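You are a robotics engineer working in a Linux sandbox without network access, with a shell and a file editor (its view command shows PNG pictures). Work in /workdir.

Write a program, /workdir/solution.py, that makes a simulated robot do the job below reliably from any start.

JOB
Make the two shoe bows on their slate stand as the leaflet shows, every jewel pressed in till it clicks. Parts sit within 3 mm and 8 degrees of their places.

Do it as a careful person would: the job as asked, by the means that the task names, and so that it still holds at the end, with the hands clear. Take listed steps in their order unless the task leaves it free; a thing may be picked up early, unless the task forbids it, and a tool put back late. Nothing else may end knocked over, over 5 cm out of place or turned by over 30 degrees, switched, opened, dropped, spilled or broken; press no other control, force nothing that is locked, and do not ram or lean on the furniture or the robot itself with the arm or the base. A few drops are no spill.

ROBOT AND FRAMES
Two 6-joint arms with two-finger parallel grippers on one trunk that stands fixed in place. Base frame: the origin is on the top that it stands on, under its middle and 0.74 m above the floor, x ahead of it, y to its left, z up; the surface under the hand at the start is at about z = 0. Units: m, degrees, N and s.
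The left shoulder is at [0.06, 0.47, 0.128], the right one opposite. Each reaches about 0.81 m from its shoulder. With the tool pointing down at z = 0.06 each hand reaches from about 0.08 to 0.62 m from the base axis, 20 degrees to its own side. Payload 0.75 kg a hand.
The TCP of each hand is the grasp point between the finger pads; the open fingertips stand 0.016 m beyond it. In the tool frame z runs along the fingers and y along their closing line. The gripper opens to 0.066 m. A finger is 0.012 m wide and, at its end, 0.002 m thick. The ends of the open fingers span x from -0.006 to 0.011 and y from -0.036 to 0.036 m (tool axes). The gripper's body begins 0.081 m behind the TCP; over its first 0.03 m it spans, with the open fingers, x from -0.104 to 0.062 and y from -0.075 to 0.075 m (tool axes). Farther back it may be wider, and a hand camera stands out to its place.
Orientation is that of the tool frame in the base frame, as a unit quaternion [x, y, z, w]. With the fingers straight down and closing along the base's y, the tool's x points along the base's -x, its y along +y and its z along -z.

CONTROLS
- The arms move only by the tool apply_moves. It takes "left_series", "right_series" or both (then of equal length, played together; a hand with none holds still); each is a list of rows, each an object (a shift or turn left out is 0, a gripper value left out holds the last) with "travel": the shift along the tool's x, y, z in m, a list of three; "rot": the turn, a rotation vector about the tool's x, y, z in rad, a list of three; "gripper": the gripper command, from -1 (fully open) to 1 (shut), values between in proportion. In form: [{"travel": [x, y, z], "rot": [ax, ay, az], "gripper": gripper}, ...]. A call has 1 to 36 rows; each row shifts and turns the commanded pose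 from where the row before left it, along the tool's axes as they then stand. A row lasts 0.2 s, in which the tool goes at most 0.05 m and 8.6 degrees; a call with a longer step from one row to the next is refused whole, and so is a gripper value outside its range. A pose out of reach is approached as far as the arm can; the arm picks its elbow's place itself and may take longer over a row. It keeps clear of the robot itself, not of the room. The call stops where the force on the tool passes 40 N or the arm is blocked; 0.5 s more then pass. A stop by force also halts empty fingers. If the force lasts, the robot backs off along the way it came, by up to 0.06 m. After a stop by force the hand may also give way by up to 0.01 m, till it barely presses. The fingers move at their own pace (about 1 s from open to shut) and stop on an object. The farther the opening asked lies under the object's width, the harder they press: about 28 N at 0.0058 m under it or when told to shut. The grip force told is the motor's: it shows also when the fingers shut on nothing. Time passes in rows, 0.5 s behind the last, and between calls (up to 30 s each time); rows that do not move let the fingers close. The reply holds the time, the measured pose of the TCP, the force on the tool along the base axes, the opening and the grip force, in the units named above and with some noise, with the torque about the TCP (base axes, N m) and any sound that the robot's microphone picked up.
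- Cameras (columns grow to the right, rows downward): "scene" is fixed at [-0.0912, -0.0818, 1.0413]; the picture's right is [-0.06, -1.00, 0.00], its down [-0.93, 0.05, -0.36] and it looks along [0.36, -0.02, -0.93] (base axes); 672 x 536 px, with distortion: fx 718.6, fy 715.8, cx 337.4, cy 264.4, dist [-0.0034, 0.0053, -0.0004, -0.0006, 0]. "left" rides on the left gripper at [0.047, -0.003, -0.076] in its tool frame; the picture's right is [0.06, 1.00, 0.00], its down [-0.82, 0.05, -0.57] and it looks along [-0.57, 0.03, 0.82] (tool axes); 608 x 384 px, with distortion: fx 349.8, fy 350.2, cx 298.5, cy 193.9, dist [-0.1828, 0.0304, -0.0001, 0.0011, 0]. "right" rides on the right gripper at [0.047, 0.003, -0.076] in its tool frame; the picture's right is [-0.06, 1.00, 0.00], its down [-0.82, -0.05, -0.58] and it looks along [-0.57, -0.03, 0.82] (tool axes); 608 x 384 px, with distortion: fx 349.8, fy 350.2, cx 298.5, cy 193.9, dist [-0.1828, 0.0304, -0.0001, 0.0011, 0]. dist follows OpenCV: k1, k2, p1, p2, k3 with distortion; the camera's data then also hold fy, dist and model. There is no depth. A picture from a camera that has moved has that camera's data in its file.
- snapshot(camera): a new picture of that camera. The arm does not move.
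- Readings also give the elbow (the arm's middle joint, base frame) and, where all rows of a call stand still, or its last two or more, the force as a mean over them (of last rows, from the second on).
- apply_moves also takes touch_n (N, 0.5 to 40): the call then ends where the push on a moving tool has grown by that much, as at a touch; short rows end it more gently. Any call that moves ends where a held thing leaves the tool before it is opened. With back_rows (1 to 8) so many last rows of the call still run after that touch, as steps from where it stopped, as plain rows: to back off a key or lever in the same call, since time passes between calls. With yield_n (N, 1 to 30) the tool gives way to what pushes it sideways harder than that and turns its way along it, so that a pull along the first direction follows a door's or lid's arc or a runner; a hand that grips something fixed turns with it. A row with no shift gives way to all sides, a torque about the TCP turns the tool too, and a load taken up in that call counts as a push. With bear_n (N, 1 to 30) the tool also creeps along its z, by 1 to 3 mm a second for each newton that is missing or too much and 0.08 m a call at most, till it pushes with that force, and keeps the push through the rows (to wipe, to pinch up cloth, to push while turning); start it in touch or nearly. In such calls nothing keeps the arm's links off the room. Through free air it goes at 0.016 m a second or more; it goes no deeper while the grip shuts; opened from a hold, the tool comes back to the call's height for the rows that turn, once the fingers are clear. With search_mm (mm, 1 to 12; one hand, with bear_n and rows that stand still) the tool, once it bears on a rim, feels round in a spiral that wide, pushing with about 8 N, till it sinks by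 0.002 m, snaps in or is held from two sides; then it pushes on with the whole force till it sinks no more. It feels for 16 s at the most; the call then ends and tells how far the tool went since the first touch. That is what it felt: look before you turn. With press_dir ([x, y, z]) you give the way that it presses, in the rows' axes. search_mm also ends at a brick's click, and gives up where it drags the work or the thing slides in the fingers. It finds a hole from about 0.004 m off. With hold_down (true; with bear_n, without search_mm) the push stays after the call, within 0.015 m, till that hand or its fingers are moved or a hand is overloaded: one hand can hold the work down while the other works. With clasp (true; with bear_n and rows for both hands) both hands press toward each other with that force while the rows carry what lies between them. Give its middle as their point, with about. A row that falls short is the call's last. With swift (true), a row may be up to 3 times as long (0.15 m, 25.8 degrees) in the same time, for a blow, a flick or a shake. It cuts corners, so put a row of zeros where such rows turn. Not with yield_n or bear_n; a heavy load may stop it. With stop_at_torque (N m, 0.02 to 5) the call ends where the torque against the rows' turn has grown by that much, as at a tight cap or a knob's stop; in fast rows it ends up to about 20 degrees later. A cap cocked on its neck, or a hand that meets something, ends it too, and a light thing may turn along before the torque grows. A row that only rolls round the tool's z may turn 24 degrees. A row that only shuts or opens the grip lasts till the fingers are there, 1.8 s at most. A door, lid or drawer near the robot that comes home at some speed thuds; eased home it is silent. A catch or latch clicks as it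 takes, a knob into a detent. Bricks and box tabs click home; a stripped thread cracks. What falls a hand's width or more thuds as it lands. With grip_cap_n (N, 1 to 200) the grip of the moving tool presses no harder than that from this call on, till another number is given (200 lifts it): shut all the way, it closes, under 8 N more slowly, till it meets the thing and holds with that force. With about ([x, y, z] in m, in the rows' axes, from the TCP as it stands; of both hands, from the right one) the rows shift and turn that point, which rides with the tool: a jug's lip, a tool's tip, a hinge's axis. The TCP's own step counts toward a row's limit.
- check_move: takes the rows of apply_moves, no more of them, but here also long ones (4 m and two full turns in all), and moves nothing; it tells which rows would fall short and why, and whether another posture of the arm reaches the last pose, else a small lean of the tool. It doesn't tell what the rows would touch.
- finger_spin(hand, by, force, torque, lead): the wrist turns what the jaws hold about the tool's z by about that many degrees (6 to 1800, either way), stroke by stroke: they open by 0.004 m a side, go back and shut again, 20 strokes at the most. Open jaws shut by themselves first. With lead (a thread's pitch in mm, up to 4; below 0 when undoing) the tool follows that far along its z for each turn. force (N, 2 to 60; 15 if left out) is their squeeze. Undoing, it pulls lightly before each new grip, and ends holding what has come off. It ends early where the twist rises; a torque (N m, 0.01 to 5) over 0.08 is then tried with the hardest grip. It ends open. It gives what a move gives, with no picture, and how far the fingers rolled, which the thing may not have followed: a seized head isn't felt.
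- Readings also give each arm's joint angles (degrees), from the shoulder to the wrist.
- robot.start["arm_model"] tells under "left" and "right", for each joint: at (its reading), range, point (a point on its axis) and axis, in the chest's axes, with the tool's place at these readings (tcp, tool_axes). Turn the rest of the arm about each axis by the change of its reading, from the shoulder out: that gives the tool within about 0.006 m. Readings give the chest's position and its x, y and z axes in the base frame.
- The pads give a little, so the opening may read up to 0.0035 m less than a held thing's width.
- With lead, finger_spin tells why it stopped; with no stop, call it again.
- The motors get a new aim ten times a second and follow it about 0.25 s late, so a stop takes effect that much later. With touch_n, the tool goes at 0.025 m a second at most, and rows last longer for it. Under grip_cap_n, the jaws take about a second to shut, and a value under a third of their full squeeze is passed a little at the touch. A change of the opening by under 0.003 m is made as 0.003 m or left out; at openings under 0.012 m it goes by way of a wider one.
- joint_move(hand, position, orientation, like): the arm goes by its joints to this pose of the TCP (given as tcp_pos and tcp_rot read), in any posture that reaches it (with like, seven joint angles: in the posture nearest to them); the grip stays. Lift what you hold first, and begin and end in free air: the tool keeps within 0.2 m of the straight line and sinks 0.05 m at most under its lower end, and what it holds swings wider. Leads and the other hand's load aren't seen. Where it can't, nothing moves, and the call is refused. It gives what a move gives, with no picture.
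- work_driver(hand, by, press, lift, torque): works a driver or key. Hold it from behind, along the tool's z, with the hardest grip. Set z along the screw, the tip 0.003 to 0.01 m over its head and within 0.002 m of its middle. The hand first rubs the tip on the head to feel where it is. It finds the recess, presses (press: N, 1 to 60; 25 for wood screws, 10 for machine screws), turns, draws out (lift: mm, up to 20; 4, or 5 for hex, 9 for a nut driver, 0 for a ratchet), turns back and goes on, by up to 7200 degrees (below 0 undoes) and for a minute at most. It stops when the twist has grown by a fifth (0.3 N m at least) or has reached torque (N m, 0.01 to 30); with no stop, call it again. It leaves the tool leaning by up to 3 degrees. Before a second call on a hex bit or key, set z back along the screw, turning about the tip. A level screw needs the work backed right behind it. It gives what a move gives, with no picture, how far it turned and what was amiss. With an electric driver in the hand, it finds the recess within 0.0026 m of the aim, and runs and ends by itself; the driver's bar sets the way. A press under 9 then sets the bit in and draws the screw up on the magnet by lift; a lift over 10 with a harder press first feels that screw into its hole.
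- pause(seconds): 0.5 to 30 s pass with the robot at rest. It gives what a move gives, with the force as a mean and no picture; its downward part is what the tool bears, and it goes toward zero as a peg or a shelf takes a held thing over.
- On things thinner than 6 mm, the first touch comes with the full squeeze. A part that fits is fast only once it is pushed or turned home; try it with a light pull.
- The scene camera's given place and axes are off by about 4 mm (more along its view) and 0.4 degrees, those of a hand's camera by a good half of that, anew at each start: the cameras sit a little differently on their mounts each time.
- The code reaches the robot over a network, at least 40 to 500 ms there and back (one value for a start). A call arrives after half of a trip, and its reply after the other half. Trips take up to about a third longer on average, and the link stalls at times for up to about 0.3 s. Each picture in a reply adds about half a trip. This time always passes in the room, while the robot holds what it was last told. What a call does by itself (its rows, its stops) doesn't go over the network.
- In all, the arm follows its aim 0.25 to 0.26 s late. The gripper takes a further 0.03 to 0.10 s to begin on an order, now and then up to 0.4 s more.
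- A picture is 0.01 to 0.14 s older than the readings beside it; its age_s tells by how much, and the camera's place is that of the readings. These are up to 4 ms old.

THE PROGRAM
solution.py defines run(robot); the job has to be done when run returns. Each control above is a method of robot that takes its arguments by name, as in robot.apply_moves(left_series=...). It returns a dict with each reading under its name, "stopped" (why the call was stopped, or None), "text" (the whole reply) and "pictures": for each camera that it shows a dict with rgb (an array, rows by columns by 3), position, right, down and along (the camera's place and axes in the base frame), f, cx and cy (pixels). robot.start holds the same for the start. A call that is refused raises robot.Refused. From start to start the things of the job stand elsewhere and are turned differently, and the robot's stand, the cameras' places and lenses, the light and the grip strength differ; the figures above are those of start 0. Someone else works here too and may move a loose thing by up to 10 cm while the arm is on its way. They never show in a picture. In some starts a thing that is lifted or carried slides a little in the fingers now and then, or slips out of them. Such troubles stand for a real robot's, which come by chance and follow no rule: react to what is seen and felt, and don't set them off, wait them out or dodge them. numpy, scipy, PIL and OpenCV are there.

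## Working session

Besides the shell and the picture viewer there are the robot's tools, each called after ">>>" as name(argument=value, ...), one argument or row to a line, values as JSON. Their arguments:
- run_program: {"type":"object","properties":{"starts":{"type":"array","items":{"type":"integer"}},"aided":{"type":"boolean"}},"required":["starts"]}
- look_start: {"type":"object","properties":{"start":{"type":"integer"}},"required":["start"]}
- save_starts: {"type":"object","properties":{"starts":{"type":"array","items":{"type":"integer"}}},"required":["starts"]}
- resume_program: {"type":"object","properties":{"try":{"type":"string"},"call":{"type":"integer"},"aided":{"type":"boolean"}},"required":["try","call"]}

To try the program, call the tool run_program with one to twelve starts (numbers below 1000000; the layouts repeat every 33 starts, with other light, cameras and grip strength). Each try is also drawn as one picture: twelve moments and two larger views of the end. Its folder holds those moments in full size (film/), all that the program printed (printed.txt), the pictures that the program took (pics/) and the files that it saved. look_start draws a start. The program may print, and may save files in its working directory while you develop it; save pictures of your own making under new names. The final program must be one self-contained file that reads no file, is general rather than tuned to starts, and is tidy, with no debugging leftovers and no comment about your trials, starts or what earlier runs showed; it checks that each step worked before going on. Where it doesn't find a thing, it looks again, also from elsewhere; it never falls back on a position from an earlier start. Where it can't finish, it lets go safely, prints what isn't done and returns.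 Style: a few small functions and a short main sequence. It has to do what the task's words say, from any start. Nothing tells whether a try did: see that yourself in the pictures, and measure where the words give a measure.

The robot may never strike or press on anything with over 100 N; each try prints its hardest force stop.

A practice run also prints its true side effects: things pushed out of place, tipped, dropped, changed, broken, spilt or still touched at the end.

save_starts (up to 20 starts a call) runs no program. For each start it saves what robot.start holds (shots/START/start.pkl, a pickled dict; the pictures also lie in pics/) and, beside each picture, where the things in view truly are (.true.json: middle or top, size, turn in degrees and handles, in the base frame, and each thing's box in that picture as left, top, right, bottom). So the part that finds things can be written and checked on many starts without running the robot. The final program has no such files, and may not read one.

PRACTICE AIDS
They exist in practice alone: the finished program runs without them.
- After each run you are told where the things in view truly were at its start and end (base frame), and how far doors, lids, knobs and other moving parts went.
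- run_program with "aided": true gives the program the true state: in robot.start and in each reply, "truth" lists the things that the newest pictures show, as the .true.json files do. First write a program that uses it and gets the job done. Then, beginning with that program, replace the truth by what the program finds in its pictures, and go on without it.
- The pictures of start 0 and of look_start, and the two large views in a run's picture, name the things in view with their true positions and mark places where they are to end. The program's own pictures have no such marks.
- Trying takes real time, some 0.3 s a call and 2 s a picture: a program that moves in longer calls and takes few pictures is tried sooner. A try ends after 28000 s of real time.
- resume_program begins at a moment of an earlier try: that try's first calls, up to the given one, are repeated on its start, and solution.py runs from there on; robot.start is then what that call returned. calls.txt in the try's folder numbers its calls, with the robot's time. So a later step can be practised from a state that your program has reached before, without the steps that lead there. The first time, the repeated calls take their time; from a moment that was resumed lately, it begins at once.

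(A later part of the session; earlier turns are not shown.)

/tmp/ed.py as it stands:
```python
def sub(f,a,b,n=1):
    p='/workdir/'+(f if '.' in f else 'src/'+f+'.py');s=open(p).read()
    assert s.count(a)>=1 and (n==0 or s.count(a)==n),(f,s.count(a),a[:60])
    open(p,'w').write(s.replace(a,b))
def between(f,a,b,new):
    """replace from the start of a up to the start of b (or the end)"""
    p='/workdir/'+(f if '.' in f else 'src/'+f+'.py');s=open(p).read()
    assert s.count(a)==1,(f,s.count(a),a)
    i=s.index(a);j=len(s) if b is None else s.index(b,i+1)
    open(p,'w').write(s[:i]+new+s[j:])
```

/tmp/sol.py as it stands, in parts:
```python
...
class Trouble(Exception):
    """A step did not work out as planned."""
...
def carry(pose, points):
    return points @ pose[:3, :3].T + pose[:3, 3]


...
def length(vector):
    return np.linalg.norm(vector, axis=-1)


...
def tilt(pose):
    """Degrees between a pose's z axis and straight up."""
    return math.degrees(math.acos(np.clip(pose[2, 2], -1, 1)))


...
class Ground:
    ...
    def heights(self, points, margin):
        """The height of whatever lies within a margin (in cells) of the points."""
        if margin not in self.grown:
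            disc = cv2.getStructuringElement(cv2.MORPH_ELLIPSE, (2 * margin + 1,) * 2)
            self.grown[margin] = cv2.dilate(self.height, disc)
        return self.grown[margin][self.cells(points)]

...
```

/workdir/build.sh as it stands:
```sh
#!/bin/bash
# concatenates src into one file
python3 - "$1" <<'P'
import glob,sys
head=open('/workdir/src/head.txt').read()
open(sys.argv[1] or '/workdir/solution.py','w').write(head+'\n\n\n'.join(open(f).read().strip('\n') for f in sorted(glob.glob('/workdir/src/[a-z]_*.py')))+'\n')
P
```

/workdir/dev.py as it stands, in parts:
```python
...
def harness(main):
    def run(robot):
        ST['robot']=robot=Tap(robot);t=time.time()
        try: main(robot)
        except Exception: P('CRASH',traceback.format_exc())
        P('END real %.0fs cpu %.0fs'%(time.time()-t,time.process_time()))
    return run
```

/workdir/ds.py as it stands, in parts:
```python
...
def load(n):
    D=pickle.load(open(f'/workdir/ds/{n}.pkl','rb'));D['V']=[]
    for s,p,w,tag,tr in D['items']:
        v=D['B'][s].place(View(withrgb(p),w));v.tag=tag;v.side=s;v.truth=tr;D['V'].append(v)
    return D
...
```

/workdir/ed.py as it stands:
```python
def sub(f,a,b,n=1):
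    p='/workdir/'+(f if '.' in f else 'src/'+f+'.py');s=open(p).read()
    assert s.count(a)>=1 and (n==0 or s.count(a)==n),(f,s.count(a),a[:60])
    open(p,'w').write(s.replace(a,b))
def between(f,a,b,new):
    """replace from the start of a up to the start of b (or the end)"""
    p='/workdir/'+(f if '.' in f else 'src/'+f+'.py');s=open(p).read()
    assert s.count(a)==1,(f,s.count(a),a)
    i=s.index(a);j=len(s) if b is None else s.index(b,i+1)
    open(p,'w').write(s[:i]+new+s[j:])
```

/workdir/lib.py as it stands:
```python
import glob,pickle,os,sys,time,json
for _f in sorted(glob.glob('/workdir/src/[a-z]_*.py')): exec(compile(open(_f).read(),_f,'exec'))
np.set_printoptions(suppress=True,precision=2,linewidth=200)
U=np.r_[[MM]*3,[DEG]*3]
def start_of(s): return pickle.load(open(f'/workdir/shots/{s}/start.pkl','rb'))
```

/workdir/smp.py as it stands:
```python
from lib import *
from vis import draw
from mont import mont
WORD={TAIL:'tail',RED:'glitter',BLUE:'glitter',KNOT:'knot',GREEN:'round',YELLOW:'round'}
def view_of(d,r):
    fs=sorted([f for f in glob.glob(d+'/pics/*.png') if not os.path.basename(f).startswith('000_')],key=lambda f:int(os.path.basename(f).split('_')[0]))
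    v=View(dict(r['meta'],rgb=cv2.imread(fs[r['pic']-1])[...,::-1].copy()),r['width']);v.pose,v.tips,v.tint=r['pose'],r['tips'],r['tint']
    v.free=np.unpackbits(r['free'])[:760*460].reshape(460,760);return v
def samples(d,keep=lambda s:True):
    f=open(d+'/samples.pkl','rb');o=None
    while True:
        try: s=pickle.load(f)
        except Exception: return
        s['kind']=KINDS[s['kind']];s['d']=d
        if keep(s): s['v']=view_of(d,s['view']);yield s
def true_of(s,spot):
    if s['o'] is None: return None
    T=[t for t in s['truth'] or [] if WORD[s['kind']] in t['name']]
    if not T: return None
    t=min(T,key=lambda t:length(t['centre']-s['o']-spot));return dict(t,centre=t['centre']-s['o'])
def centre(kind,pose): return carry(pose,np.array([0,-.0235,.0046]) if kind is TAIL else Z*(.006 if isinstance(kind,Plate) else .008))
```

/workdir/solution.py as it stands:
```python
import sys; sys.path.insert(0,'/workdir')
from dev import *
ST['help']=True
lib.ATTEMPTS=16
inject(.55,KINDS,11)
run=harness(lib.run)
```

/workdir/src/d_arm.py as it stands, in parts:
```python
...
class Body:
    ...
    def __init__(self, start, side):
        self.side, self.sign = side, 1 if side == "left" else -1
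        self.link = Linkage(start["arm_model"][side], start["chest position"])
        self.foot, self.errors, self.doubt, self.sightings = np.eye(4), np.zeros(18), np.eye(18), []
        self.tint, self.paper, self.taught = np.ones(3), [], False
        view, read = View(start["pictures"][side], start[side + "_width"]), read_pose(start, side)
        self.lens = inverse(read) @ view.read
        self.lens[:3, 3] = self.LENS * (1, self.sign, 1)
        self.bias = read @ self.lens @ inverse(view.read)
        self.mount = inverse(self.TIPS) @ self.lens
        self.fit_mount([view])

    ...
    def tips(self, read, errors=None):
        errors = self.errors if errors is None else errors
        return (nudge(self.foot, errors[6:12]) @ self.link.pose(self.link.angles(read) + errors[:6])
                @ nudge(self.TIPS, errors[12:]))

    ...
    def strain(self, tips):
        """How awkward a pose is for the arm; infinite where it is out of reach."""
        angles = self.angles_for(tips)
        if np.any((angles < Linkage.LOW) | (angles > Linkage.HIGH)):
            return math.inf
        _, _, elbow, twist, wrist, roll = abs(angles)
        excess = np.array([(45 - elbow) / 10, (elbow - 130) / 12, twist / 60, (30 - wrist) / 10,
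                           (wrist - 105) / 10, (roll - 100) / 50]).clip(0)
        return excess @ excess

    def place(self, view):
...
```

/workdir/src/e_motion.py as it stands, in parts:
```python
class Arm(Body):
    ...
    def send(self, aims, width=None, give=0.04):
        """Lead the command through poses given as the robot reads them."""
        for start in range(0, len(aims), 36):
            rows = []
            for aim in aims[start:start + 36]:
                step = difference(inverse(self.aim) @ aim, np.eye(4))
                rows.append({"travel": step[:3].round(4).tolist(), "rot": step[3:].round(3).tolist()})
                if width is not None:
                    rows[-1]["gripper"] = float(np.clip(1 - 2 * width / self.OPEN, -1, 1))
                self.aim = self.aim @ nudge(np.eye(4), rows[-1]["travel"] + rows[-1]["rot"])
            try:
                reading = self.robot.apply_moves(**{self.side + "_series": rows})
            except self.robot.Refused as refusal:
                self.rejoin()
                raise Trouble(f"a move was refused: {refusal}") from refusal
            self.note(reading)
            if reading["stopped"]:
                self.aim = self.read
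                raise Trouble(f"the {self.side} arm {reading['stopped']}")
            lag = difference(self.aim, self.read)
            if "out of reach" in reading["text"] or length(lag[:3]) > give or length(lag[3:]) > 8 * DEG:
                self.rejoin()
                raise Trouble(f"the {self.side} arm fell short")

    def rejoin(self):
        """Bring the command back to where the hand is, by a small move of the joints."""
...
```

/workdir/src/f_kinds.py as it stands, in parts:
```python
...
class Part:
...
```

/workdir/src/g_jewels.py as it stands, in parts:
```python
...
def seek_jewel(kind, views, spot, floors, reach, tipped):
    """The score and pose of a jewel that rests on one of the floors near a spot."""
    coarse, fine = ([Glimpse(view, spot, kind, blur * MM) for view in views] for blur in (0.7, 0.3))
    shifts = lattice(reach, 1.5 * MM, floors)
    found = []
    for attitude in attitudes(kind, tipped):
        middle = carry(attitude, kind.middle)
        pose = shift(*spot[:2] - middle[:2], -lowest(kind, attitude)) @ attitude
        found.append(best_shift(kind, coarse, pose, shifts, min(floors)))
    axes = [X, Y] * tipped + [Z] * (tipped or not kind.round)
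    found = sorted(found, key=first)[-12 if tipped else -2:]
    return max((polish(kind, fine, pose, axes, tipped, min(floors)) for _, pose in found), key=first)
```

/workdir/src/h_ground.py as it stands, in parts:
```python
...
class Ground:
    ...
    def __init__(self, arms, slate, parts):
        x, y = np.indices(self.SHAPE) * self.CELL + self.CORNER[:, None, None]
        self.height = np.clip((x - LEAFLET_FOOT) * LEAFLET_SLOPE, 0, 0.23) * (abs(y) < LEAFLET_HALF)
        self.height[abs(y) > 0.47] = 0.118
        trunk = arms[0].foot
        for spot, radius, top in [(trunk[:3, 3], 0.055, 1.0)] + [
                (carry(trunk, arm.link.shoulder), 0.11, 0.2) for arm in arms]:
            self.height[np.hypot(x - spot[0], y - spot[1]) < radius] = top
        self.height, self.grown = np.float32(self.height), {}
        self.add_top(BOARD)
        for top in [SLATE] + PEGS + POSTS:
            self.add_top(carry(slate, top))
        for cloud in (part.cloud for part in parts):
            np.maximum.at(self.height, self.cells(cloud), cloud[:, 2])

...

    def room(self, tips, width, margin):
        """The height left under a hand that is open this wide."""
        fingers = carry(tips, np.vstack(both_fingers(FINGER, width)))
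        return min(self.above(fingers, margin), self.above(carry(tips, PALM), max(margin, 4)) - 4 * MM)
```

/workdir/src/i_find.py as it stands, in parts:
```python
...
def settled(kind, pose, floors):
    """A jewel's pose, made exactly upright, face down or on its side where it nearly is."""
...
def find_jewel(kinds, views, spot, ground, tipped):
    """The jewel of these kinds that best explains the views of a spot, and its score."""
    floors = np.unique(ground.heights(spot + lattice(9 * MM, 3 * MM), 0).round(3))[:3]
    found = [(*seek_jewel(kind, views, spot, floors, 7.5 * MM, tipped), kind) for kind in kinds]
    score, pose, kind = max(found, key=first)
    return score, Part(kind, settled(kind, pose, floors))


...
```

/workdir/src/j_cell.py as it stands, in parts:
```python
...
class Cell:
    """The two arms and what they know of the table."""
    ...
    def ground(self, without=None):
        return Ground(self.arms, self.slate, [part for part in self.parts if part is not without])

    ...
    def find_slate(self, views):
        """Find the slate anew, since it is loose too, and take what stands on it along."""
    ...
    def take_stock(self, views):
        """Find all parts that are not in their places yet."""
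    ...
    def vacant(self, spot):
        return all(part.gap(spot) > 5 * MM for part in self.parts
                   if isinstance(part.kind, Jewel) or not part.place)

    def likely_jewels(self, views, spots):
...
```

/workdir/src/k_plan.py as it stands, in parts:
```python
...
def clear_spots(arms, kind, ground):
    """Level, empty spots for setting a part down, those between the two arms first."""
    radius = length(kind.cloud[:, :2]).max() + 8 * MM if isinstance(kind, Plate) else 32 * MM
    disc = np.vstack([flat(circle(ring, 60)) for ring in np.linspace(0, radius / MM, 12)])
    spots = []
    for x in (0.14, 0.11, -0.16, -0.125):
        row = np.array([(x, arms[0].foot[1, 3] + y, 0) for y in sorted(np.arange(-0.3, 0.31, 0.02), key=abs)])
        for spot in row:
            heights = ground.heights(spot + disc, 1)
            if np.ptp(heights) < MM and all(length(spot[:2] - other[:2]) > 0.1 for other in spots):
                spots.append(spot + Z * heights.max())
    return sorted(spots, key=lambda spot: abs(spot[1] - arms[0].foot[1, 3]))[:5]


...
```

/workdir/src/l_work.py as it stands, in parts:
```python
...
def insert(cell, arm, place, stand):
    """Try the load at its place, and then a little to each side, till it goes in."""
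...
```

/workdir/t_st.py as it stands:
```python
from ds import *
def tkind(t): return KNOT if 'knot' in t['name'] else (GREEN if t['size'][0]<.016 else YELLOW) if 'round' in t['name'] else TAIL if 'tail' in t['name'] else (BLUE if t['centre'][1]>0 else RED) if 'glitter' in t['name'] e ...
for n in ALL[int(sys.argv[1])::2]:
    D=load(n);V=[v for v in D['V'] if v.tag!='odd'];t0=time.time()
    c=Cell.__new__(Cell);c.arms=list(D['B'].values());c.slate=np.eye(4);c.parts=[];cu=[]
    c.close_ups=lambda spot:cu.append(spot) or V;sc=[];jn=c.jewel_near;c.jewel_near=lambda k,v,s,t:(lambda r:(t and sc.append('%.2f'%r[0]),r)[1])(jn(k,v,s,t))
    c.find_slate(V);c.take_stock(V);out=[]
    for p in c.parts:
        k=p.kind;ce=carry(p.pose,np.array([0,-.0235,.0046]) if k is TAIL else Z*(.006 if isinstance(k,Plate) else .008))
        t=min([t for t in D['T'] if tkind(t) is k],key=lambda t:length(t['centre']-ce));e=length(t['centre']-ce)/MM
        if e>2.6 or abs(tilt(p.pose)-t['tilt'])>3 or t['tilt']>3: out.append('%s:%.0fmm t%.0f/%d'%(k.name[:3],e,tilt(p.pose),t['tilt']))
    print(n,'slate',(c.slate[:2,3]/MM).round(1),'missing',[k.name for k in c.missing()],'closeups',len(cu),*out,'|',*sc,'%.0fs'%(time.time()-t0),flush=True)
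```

```bash
cd /workdir && python3 - <<'P'
from ed import *
sub('h_ground','(trunk[:3, 3], 0.055, 1.0)','(trunk[:3, 3], 0.075, 1.0)')
sub('h_ground','arm.link.shoulder), 0.11, 0.2)','arm.link.shoulder), 0.14, 0.2)')
sub('h_ground','''    def room(self''','''    def sunk(self, points):
        """How deep the points lie in the ground, on average."""
        return (self.heights(points, 0) - points[:, 2]).clip(0).mean()

    def room(self''')
sub('i_find','''    found = [(*seek_jewel(kind, views, spot, floors, 7.5 * MM, tipped), kind) for kind in kinds]
    score, pose, kind = max(found, key=first)
    return score, Part(kind, settled(kind, pose, floors))
''','''    found = []
    for kind in kinds:
        score, pose = seek_jewel(kind, views, spot, floors, 7.5 * MM, tipped)
        part = Part(kind, settled(kind, pose, floors))
        found.append((score - 0.4 * max(0, ground.sunk(part.cloud) / MM - 0.6), part))
    return max(found, key=first)
''')
sub('d_arm','''        self.tint, self.paper, self.taught = np.ones(3), [], False
''','''        self.tint, self.paper, self.taught = np.ones(3), [], False
        self.shunned = []  # poses of the fingertips that the arm failed to reach
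''')
sub('d_arm','''        return excess @ excess
''','''        return excess @ excess + sum(15 for pose in self.shunned if length((pose - tips)[:3, 3]) < 0.07
                                     and length((pose - tips)[:3, :3]).max() < 0.4)
''')
sub('e_motion','''                self.rejoin()
                raise Trouble(f"the {self.side} arm fell short")''','''                self.shunned.append(self.tips(self.aim))
                self.rejoin()
                raise Trouble(f"the {self.side} arm fell short")''')
sub('k_plan','''            if np.ptp(heights) < MM and all(length(spot[:2] - other[:2]) > 0.1 for other in spots):''',
'''            if (np.ptp(heights) < MM and length(spot - arms[0].foot[:3, 3]) > 0.17
                    and all(length(spot[:2] - other[:2]) > 0.1 for other in spots)):''')
P
(python3 t_st.py 0 > /tmp/a0 2>&1 &  python3 t_st.py 1 > /tmp/a1 2>&1; wait); cat /tmp/a0 /tmp/a1
```

```text
3 slate [-0.1 -0. ] missing [] closeups 2 kno:0mm t32/29 yel:0mm t141/139 | 1.30 1.33 0.18 -0.20 0.21 0.62 0.61 1.30 1.47 33s
6 slate [ 0. -0.] missing [] closeups 1 tai:1mm t11/11 yel:1mm t138/139 | -1.65 0.18 -20.50 0.09 0.49 -0.03 -0.06 1.09 1.13 23s
8 slate [-0.   0.1] missing [] closeups 1 gre:1mm t180/180 | 0.32 0.26 1.02 1.05 18s
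14 slate [-0.   0.3] missing ['yellow jewel'] closeups 4 gre:57mm t143/180 | 0.32 0.37 0.21 0.66 0.45 0.87 0.74 0.98 -0.07 0.07 0.07 0.13 0.03 -0.90 -0.94 0.07 0.12 0.21 0.07 0.37 0.04 0.15 0.17 -0.79 0.21 0.18 0.99 0.74 0.74 0.63 63s
18 slate [-0.1 -0. ] missing [] closeups 1 yel:1mm t180/180 | -0.65 0.07 0.10 0.43 0.35 -0.04 -0.14 -0.16 -0.09 0.12 1.25 1.28 26s
22 slate [ 0.  -0.1] missing [] closeups 1 yel:1mm t125/128 | -1.93 -0.00 0.54 1.40 1.45 20s
26 slate [0.  0.1] missing [] closeups 2 tai:1mm t10/11 gre:0mm t180/180 gre:0mm t180/180 | 0.48 0.75 1.09 1.13 1.05 1.09 19s
28 slate [-0.1  0. ] missing [] closeups 2 tai:1mm t15/15 tai:1mm t10/10 gre:1mm t165/169 yel:1mm t90/90 | 0.16 0.07 0.23 0.56 0.68 1.04 1.06 0.99 0.08 -3.21 -6.99 0.27 -1.33 0.22 -0.65 0.19 0.33 0.01 -0.02 0.23 0.03 0.13 0.12 -1.43 -0.17 1.01 42s
4 slate [-0.1  0. ] missing [] closeups 1 tai:1mm t11/12 tai:2mm t10/9 gre:1mm t90/90 | 0.43 0.14 -0.01 -0.21 -0.00 -0.01 -0.11 0.83 -5.38 0.05 0.03 -0.21 0.08 -0.02 0.32 0.01 -0.01 0.06 0.10 0.22 0.04 0.28 0.10 0.04 0.17 0.11 -0.71 -0.80 0.10 0.22 0.86 38s
7 slate [ 0. -0.] missing [] closeups 1 kno:2mm t137/129 | -0.01 0.22 0.17 -0.07 0.10 0.06 1.43 1.48 53s
10 slate [-0.  -0.2] missing [] closeups 1 kno:1mm t120/121 | 0.30 0.36 1.34 1.38 39s
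15 slate [-0.   0.3] missing [] closeups 1 yel:1mm t180/180 | 1.17 1.53 17s
20 slate [0.1 0.1] missing [] closeups 1 tai:1mm t11/10 tai:0mm t14/15 yel:1mm t141/140 | -0.03 0.22 0.06 0.26 0.51 1.34 1.32 21s
23 slate [0.1 0. ] missing [] closeups 1 tai:0mm t13/13 yel:1mm t90/90 | 0.31 0.48 -1.34 -0.12 0.17 0.01 -0.09 0.89 -0.28 -3.08 -0.31 0.09 0.12 0.10 -0.63 -1.35 0.19 -1.65 0.09 -5.87 -0.65 -0.06 -0.62 0.21 -0.60 0.90 39s
27 slate [0.1 0.1] missing [] closeups 1 tai:0mm t9/9 yel:1mm t138/137 | 0.14 0.14 0.19 0.31 0.13 -0.03 1.25 1.30 23s
```

```bash
cd /workdir && cat ds.py vis.py sv.py | head -90; cat > t_14.py <<'P'
from ds import *
n=int(sys.argv[1]);D=load(n);V=[v for v in D['V'] if v.tag!='odd']
for t in D['T']:
    if t['tilt']>3: print(t['name'],t['centre']/MM,t['size'],t['tilt'],t['yaw'])
c=Cell.__new__(Cell);c.arms=list(D['B'].values());c.slate=np.eye(4);c.parts=[]
c.close_ups=lambda spot:V
import lib
sj=lib.seek_jewel
def seek(kind,views,spot,floors,reach,tipped):
    s,p=sj(kind,views,spot,floors,reach,tipped)
    if tipped and s>.5: print(kind.name,(spot/MM).round(),'%.2f'%s,(carry(p,kind.middle)/MM).round(1),'t%.0f'%tilt(p),'sunk %.2f'%(c.ground().sunk(carry(p,kind.cloud))/MM),floors/MM)
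    return s,p
lib.seek_jewel=seek
c.find_slate(V);c.take_stock(V)
P
python3 t_14.py 14
```

```text
"""Offline data set: calibrated views + truth in the slate frame."""
from lib import *
from tap import *
def build(d):
    st,L=read(d);tags,sy,T=pickle.load(open(d+'/extra.pkl','rb'));n=int(d.split('start')[-1])
    B={s:Body(st,s) for s in('right','left')};W={'right':[],'left':[]};last=st;items=[];k=0;TT=list(T)
    for name,kw,r in L:
        if name!='snapshot': last=r;continue
        s=kw['camera'];p=r['pictures'][s];v=View(withrgb(p),last[s+'_width']);b=B[s];tag=tags[k];k+=1
        F=np.eye(4)
        if tag=='first':
            if s=='left': b.foot=B['right'].foot
            b.place(v);sc,F=seek_slate(v)
            if s=='right': b.foot=shift(*-F[:3,3]);F=b.foot@F
        if tag!='odd': b.learn(v,F);W[s].append(v)
        items.append((s,p,v,tag,r.get('truth')))
    for s in B: B[s].fit_mount(W[s]);B[s].adjust()
    sl=[t for t in T if 'slate' in t['name']][0]['centre'];o=np.array([sl[0],sl[1],0])
    cv=lambda t:dict(t,centre=np.subtract(t['centre'],o))
    out=dict(B=B,items=[(s,p,v.width,tag,[cv(t) for t in tr or []]) for s,p,v,tag,tr in items],T=[cv(t) for t in T],sy=sl[1],d=d)
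    for b in B.values(): b.__class__.__module__='lib'
    pickle.dump(out,open(f'ds/{n}.pkl','wb'))
def load(n):
    D=pickle.load(open(f'/workdir/ds/{n}.pkl','rb'));D['V']=[]
    for s,p,w,tag,tr in D['items']:
        v=D['B'][s].place(View(withrgb(p),w));v.tag=tag;v.side=s;v.truth=tr;D['V'].append(v)
    return D
ALL=sorted(int(os.path.basename(f)[:-4]) for f in glob.glob('/workdir/ds/*.pkl'))
if __name__=='__main__':
    for d in sorted(glob.glob('runs/01[34]_start*')): build(d)
from lib import *
def draw(v,kind,pose,im=None,half=45,col=(255,0,255),z=3):
    c=v.project(carry(pose,kind.middle))
    if isinstance(kind,Jewel):
        eye=unit(carry(inverse(pose),v.pose[:3,3])-kind.middle);a,b=(s@eye>0 for s in kind.sides);P=kind.points[(a!=b)|(kind.sharp&a)]
    else: P=np.vstack([o[1] for o in kind.outline(carry(inverse(pose),v.pose[:3,3]),v)])
    M=np.array([[z,0,(half-c[0])*z],[0,z,(half-c[1])*z]],float)
    im=cv2.warpAffine(v.rgb[...,::-1],M,(int(2*half*z),int(2*half*z)),flags=cv2.INTER_CUBIC)
    for p in v.project(carry(pose,P)): cv2.circle(im,tuple(np.int32((M[:,:2]@p+M[:,2]).clip(-99,9999)*4)),4,col,-1,cv2.LINE_AA,2)
    return im
"""sv.py dir n1 n2 ... : draw the follow samples at these call numbers"""
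from smp import *
d=sys.argv[1];N=list(map(int,sys.argv[2:]));ims=[];labs=[]
for s in samples(d,lambda s:s['n'] in N and s['tag'] in('follow','crown') and (not os.environ.get('TAG') or s['tag']==os.environ['TAG'])):
    k=s['kind'];v=s['v'];p=Part(k,s['guess']);r=follow(p,v,*s['args']) if s['tag']=='follow' else follow_crown(p,v)
    half=70 if isinstance(k,Jewel) else 210
    v.rgb=np.uint8(255*(v.rgb/255.)**.7*(.6+.4*(v.free[...,None]>0)))
    ims.append(draw(v,k,p.pose,half=half,z=210/half));labs.append('%d %s %s'%(s['n'],k.name,r))
mont(ims,4,.85,'v/m.png',labs)
round jewel [224. 132.   8.] [0.014, 0.014, 0.016] 180 -101.0
round jewel [220. 191.   9.] [0.019, 0.019, 0.016] 90 91.0Traceback (most recent call last):
  File "/workdir/t_14.py", line 4, in <module>
    if t['tilt']>3: print(t['name'],t['centre']/MM,t['size'],t['tilt'],t['yaw'])
       ~^^^^^^^^
KeyError: 'tilt'
```

```bash
cd /workdir && sed -i "s/if t\['tilt'\]>3/if t.get('tilt',0)>3/" t_14.py && python3 t_14.py 14
```

```text
round jewel [224. 132.   8.] [0.014, 0.014, 0.016] 180 -101.0
round jewel [220. 191.   9.] [0.019, 0.019, 0.016] 90 91.0
green jewel [ 22. -32.  38.] 1.26 [ 19.2 -32.8  31.1] t142 sunk 2.10 [22. 31.]
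yellow jewel [ 22. -32.  38.] 1.28 [ 19.7 -30.3  30.8] t165 sunk 2.35 [22. 31.]
green jewel [22. 30. 38.] 1.16 [20.5 33.8 30.4] t135 sunk 2.39 [22. 31.]
yellow jewel [22. 30. 38.] 1.20 [19.7 32.8 33.2] t172 sunk 1.47 [22. 31.]
green jewel [222. 132.  17.] 0.87 [222.7 132.5   8.9] t176 sunk 0.01 [0. 2.]
yellow jewel [222. 132.  17.] 0.72 [223.3 135.    8.8] t170 sunk 0.02 [0. 2.]
yellow jewel [220. 118.  17.] 0.74 [223.2 130.3   9. ] t173 sunk 0.01 [0.]
green jewel [222. 184.  17.] 0.98 [222.3 189.7  11.7] t143 sunk 0.00 [0. 2.]
yellow jewel [222. 184.  17.] 0.86 [219.8 190.7   9.2] t90 sunk 0.00 [0. 2.]
green jewel [222. 190.  12.] 0.99 [222.3 189.7  11.6] t143 sunk 0.00 [0. 2.]
yellow jewel [222. 190.  12.] 0.86 [220.  190.7   8.9] t90 sunk 0.01 [0. 2.]
yellow jewel [223. 133.   9.] 0.74 [222.8 135.2   9.3] t174 sunk 0.00 [0. 2.]
yellow jewel [223. 130.   9.] 0.74 [223.3 135.    8.8] t172 sunk 0.02 [0. 2.]
yellow jewel [ 19. -33.  31.] 1.31 [ 19.7 -30.3  30.9] t165 sunk 2.30 [22. 31.]
```

```bash
cd /workdir && python3 - <<'P'
from ed import *
sub('j_cell','''        return all(part.gap(spot) > 5 * MM for part in self.parts
                   if isinstance(part.kind, Jewel) or not part.place)
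''','''        """Whether neither a known part nor a bare peg, which shines like a jewel, is at a spot."""
        pegs = carry(self.slate, np.mean(PEGS, axis=1))
        return length(pegs - spot).min() > 10 * MM and all(
            part.gap(spot) > 5 * MM for part in self.parts if isinstance(part.kind, Jewel) or not part.place)
''')
P
./build.sh && python3 -c "import solution" && wc solution.py
```

```text
 1862 10945 87732 solution.py
```

>>> run_program(
  starts=[11,17],
)

```text
start 11: the program ran to its end; ended at 796 s after 523 calls; force stops 0; side effects: none; picture: runs/021_start11/film.png
truly, at the start (base frame, m): ribbon tail middle [0.22, 0.213, 0.015], turned 168.0 degrees; glitter bow middle [0.441, -0.39, 0.016], turned -180.0 degrees; ribbon tail middle [0.294, -0.439, 0.015], turned -69.0 degrees; glitter bow middle [0.449, 0.235, 0.016], turned 103.0 degrees; knot jewel middle [0.419, 0.11, 0.018], turned 108.0 degrees; knot jewel middle [0.407, -0.071, 0.018], turned -70.0 degrees; round jewel middle [0.393, -0.029, 0.018], turned 135.0 degrees; round jewel middle [0.462, -0.162, 0.018], turned 118.0 degrees; round jewel middle [0.39, -0.109, 0.018], turned 90.0 degrees; round jewel middle [0.46, -0.281, 0.018], turned 164.0 degrees; round jewel middle [0.442, -0.009, 0.018], turned 20.0 degrees; round jewel middle [0.371, 0.085, 0.018], turned 163.0 degrees; round jewel middle [0.474, -0.211, 0.018], turned 144.0 degrees; round jewel middle [0.384, -0.311, 0.018], turned -150.0 degrees; slate bow stand middle [0.283, -0.08, 0.028], turned -90.0 degrees; bow project board middle [0.345, -0.08, 0.005], turned -90.0 degrees
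truly, at the end (base frame, m): ribbon tail middle [0.278, 0.002, 0.027], turned -90.0 degrees; glitter bow middle [0.302, 0.003, 0.037], turned -90.0 degrees; ribbon tail middle [0.279, -0.162, 0.027], turned -90.0 degrees; glitter bow middle [0.302, -0.163, 0.037], turned 91.0 degrees; knot jewel middle [0.302, 0.003, 0.048], turned 90.0 degrees; knot jewel middle [0.302, -0.163, 0.048], turned -90.0 degrees; round jewel middle [0.302, 0.029, 0.048], turned 150.0 degrees; round jewel middle [0.301, -0.137, 0.048], turned 85.0 degrees; round jewel middle [0.302, -0.023, 0.048], turned 45.0 degrees; round jewel middle [0.302, -0.189, 0.048], turned 129.0 degrees; round jewel middle [0.302, -0.047, 0.048], turned 46.0 degrees; round jewel middle [0.302, 0.053, 0.048], turned 104.0 degrees; round jewel middle [0.301, -0.113, 0.048], turned 143.0 degrees; round jewel middle [0.303, -0.213, 0.048], turned -151.0 degrees; blue t-shirt middle [0.379, -0.695, 0.036], its own corners (two of the hem, then the upper outer ends) [[0.375, -0.616, 0.005], [0.383, -0.688, 0.005], [0.281, -0.744, 0.005], [0.456, -0.64, 0.005]], the middle of its top edge [0.356, -0.779, 0.009], 20% lying open; laundry tub middle [0.37, -0.692, 0.045], turned 0.0 degrees
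Both bows stand on the slate, and every jewel has clicked home.

start 17: the program ran to its end; ended at 722 s after 463 calls; force stops 0; side effects: none; picture: runs/021_start17/film.png
truly, at the start (base frame, m): ribbon tail middle [0.258, 0.253, 0.015], turned -160.0 degrees; glitter bow middle [0.429, -0.337, 0.016], turned 164.0 degrees; ribbon tail middle [0.188, -0.325, 0.012], turned -59.0 degrees; glitter bow middle [0.393, 0.248, 0.016], turned 58.0 degrees; knot jewel middle [0.41, 0.074, 0.018], turned -180.0 degrees; knot jewel middle [0.442, -0.179, 0.018], turned 128.0 degrees; round jewel middle [0.366, -0.008, 0.018], turned 140.0 degrees; round jewel middle [0.438, 0.134, 0.018], turned -163.0 degrees; round jewel middle [0.39, -0.109, 0.018], turned 90.0 degrees; round jewel middle [0.478, 0.032, 0.018], turned 56.0 degrees; round jewel middle [0.42, 0.016, 0.018], turned -4.0 degrees; round jewel middle [0.39, -0.051, 0.018], turned 90.0 degrees; round jewel middle [0.463, 0.101, 0.018], turned -84.0 degrees; round jewel middle [0.395, -0.237, 0.018], turned -134.0 degrees; slate bow stand middle [0.283, -0.08, 0.028], turned -90.0 degrees; bow project board middle [0.345, -0.08, 0.005], turned -90.0 degrees
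truly, at the end (base frame, m): ribbon tail middle [0.277, 0.003, 0.027], turned -90.0 degrees; glitter bow middle [0.301, 0.002, 0.037], turned -90.0 degrees; ribbon tail middle [0.278, -0.165, 0.027], turned -87.0 degrees; glitter bow middle [0.302, -0.163, 0.037], turned -91.0 degrees; knot jewel middle [0.301, 0.003, 0.048], turned 90.0 degrees; knot jewel middle [0.301, -0.163, 0.048], turned 89.0 degrees; round jewel middle [0.302, -0.137, 0.048], turned 81.0 degrees; round jewel middle [0.301, 0.028, 0.048], turned 104.0 degrees; round jewel middle [0.302, -0.189, 0.048], turned 31.0 degrees; round jewel middle [0.301, -0.024, 0.048], turned 11.0 degrees; round jewel middle [0.301, -0.048, 0.048], turned -3.0 degrees; round jewel middle [0.303, -0.113, 0.048], turned 61.0 degrees; round jewel middle [0.301, 0.052, 0.048], turned -143.0 degrees; round jewel middle [0.301, -0.213, 0.048], turned -163.0 degrees; blue t-shirt middle [0.38, -0.695, 0.036], its own corners (two of the hem, then the upper outer ends) [[0.375, -0.616, 0.005], [0.383, -0.688, 0.005], [0.281, -0.744, 0.005], [0.456, -0.64, 0.005]], the middle of its top edge [0.357, -0.779, 0.009], 20% lying open; laundry tub middle [0.37, -0.692, 0.045], turned 0.0 degrees
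Both bows stand on the slate, and every jewel has clicked home.
```

View /workdir/runs/021_start17/film.png

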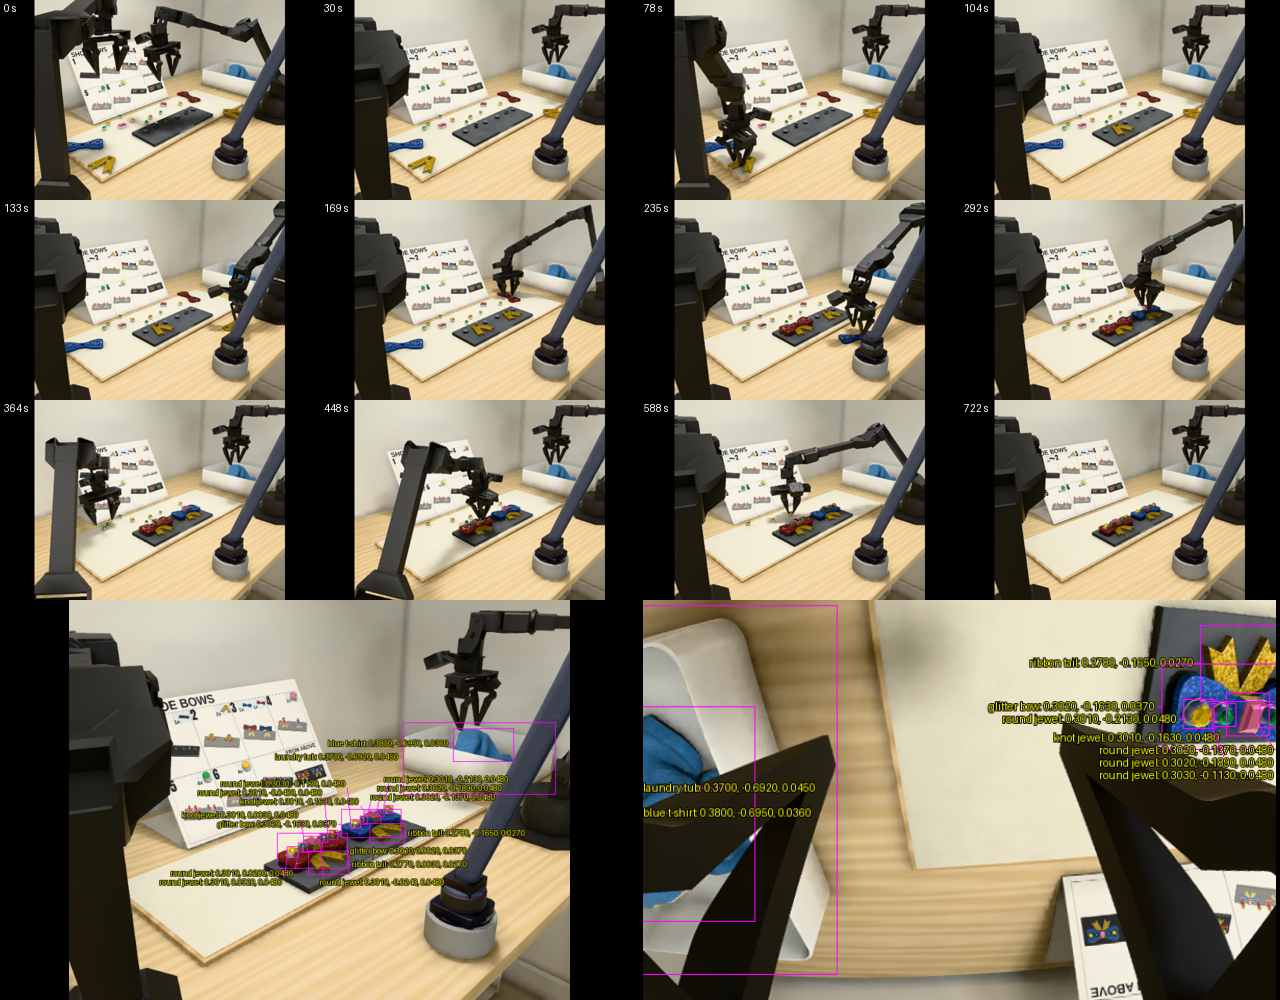

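```bash
cd /workdir && cp solution.py sol_021.py && cat > main_dev.py <<'P'
import sys; sys.path.insert(0,'/workdir')
from dev import *
run=harness(lib.run)
P
cp main_dev.py solution.py
```

```text
(no output)
```

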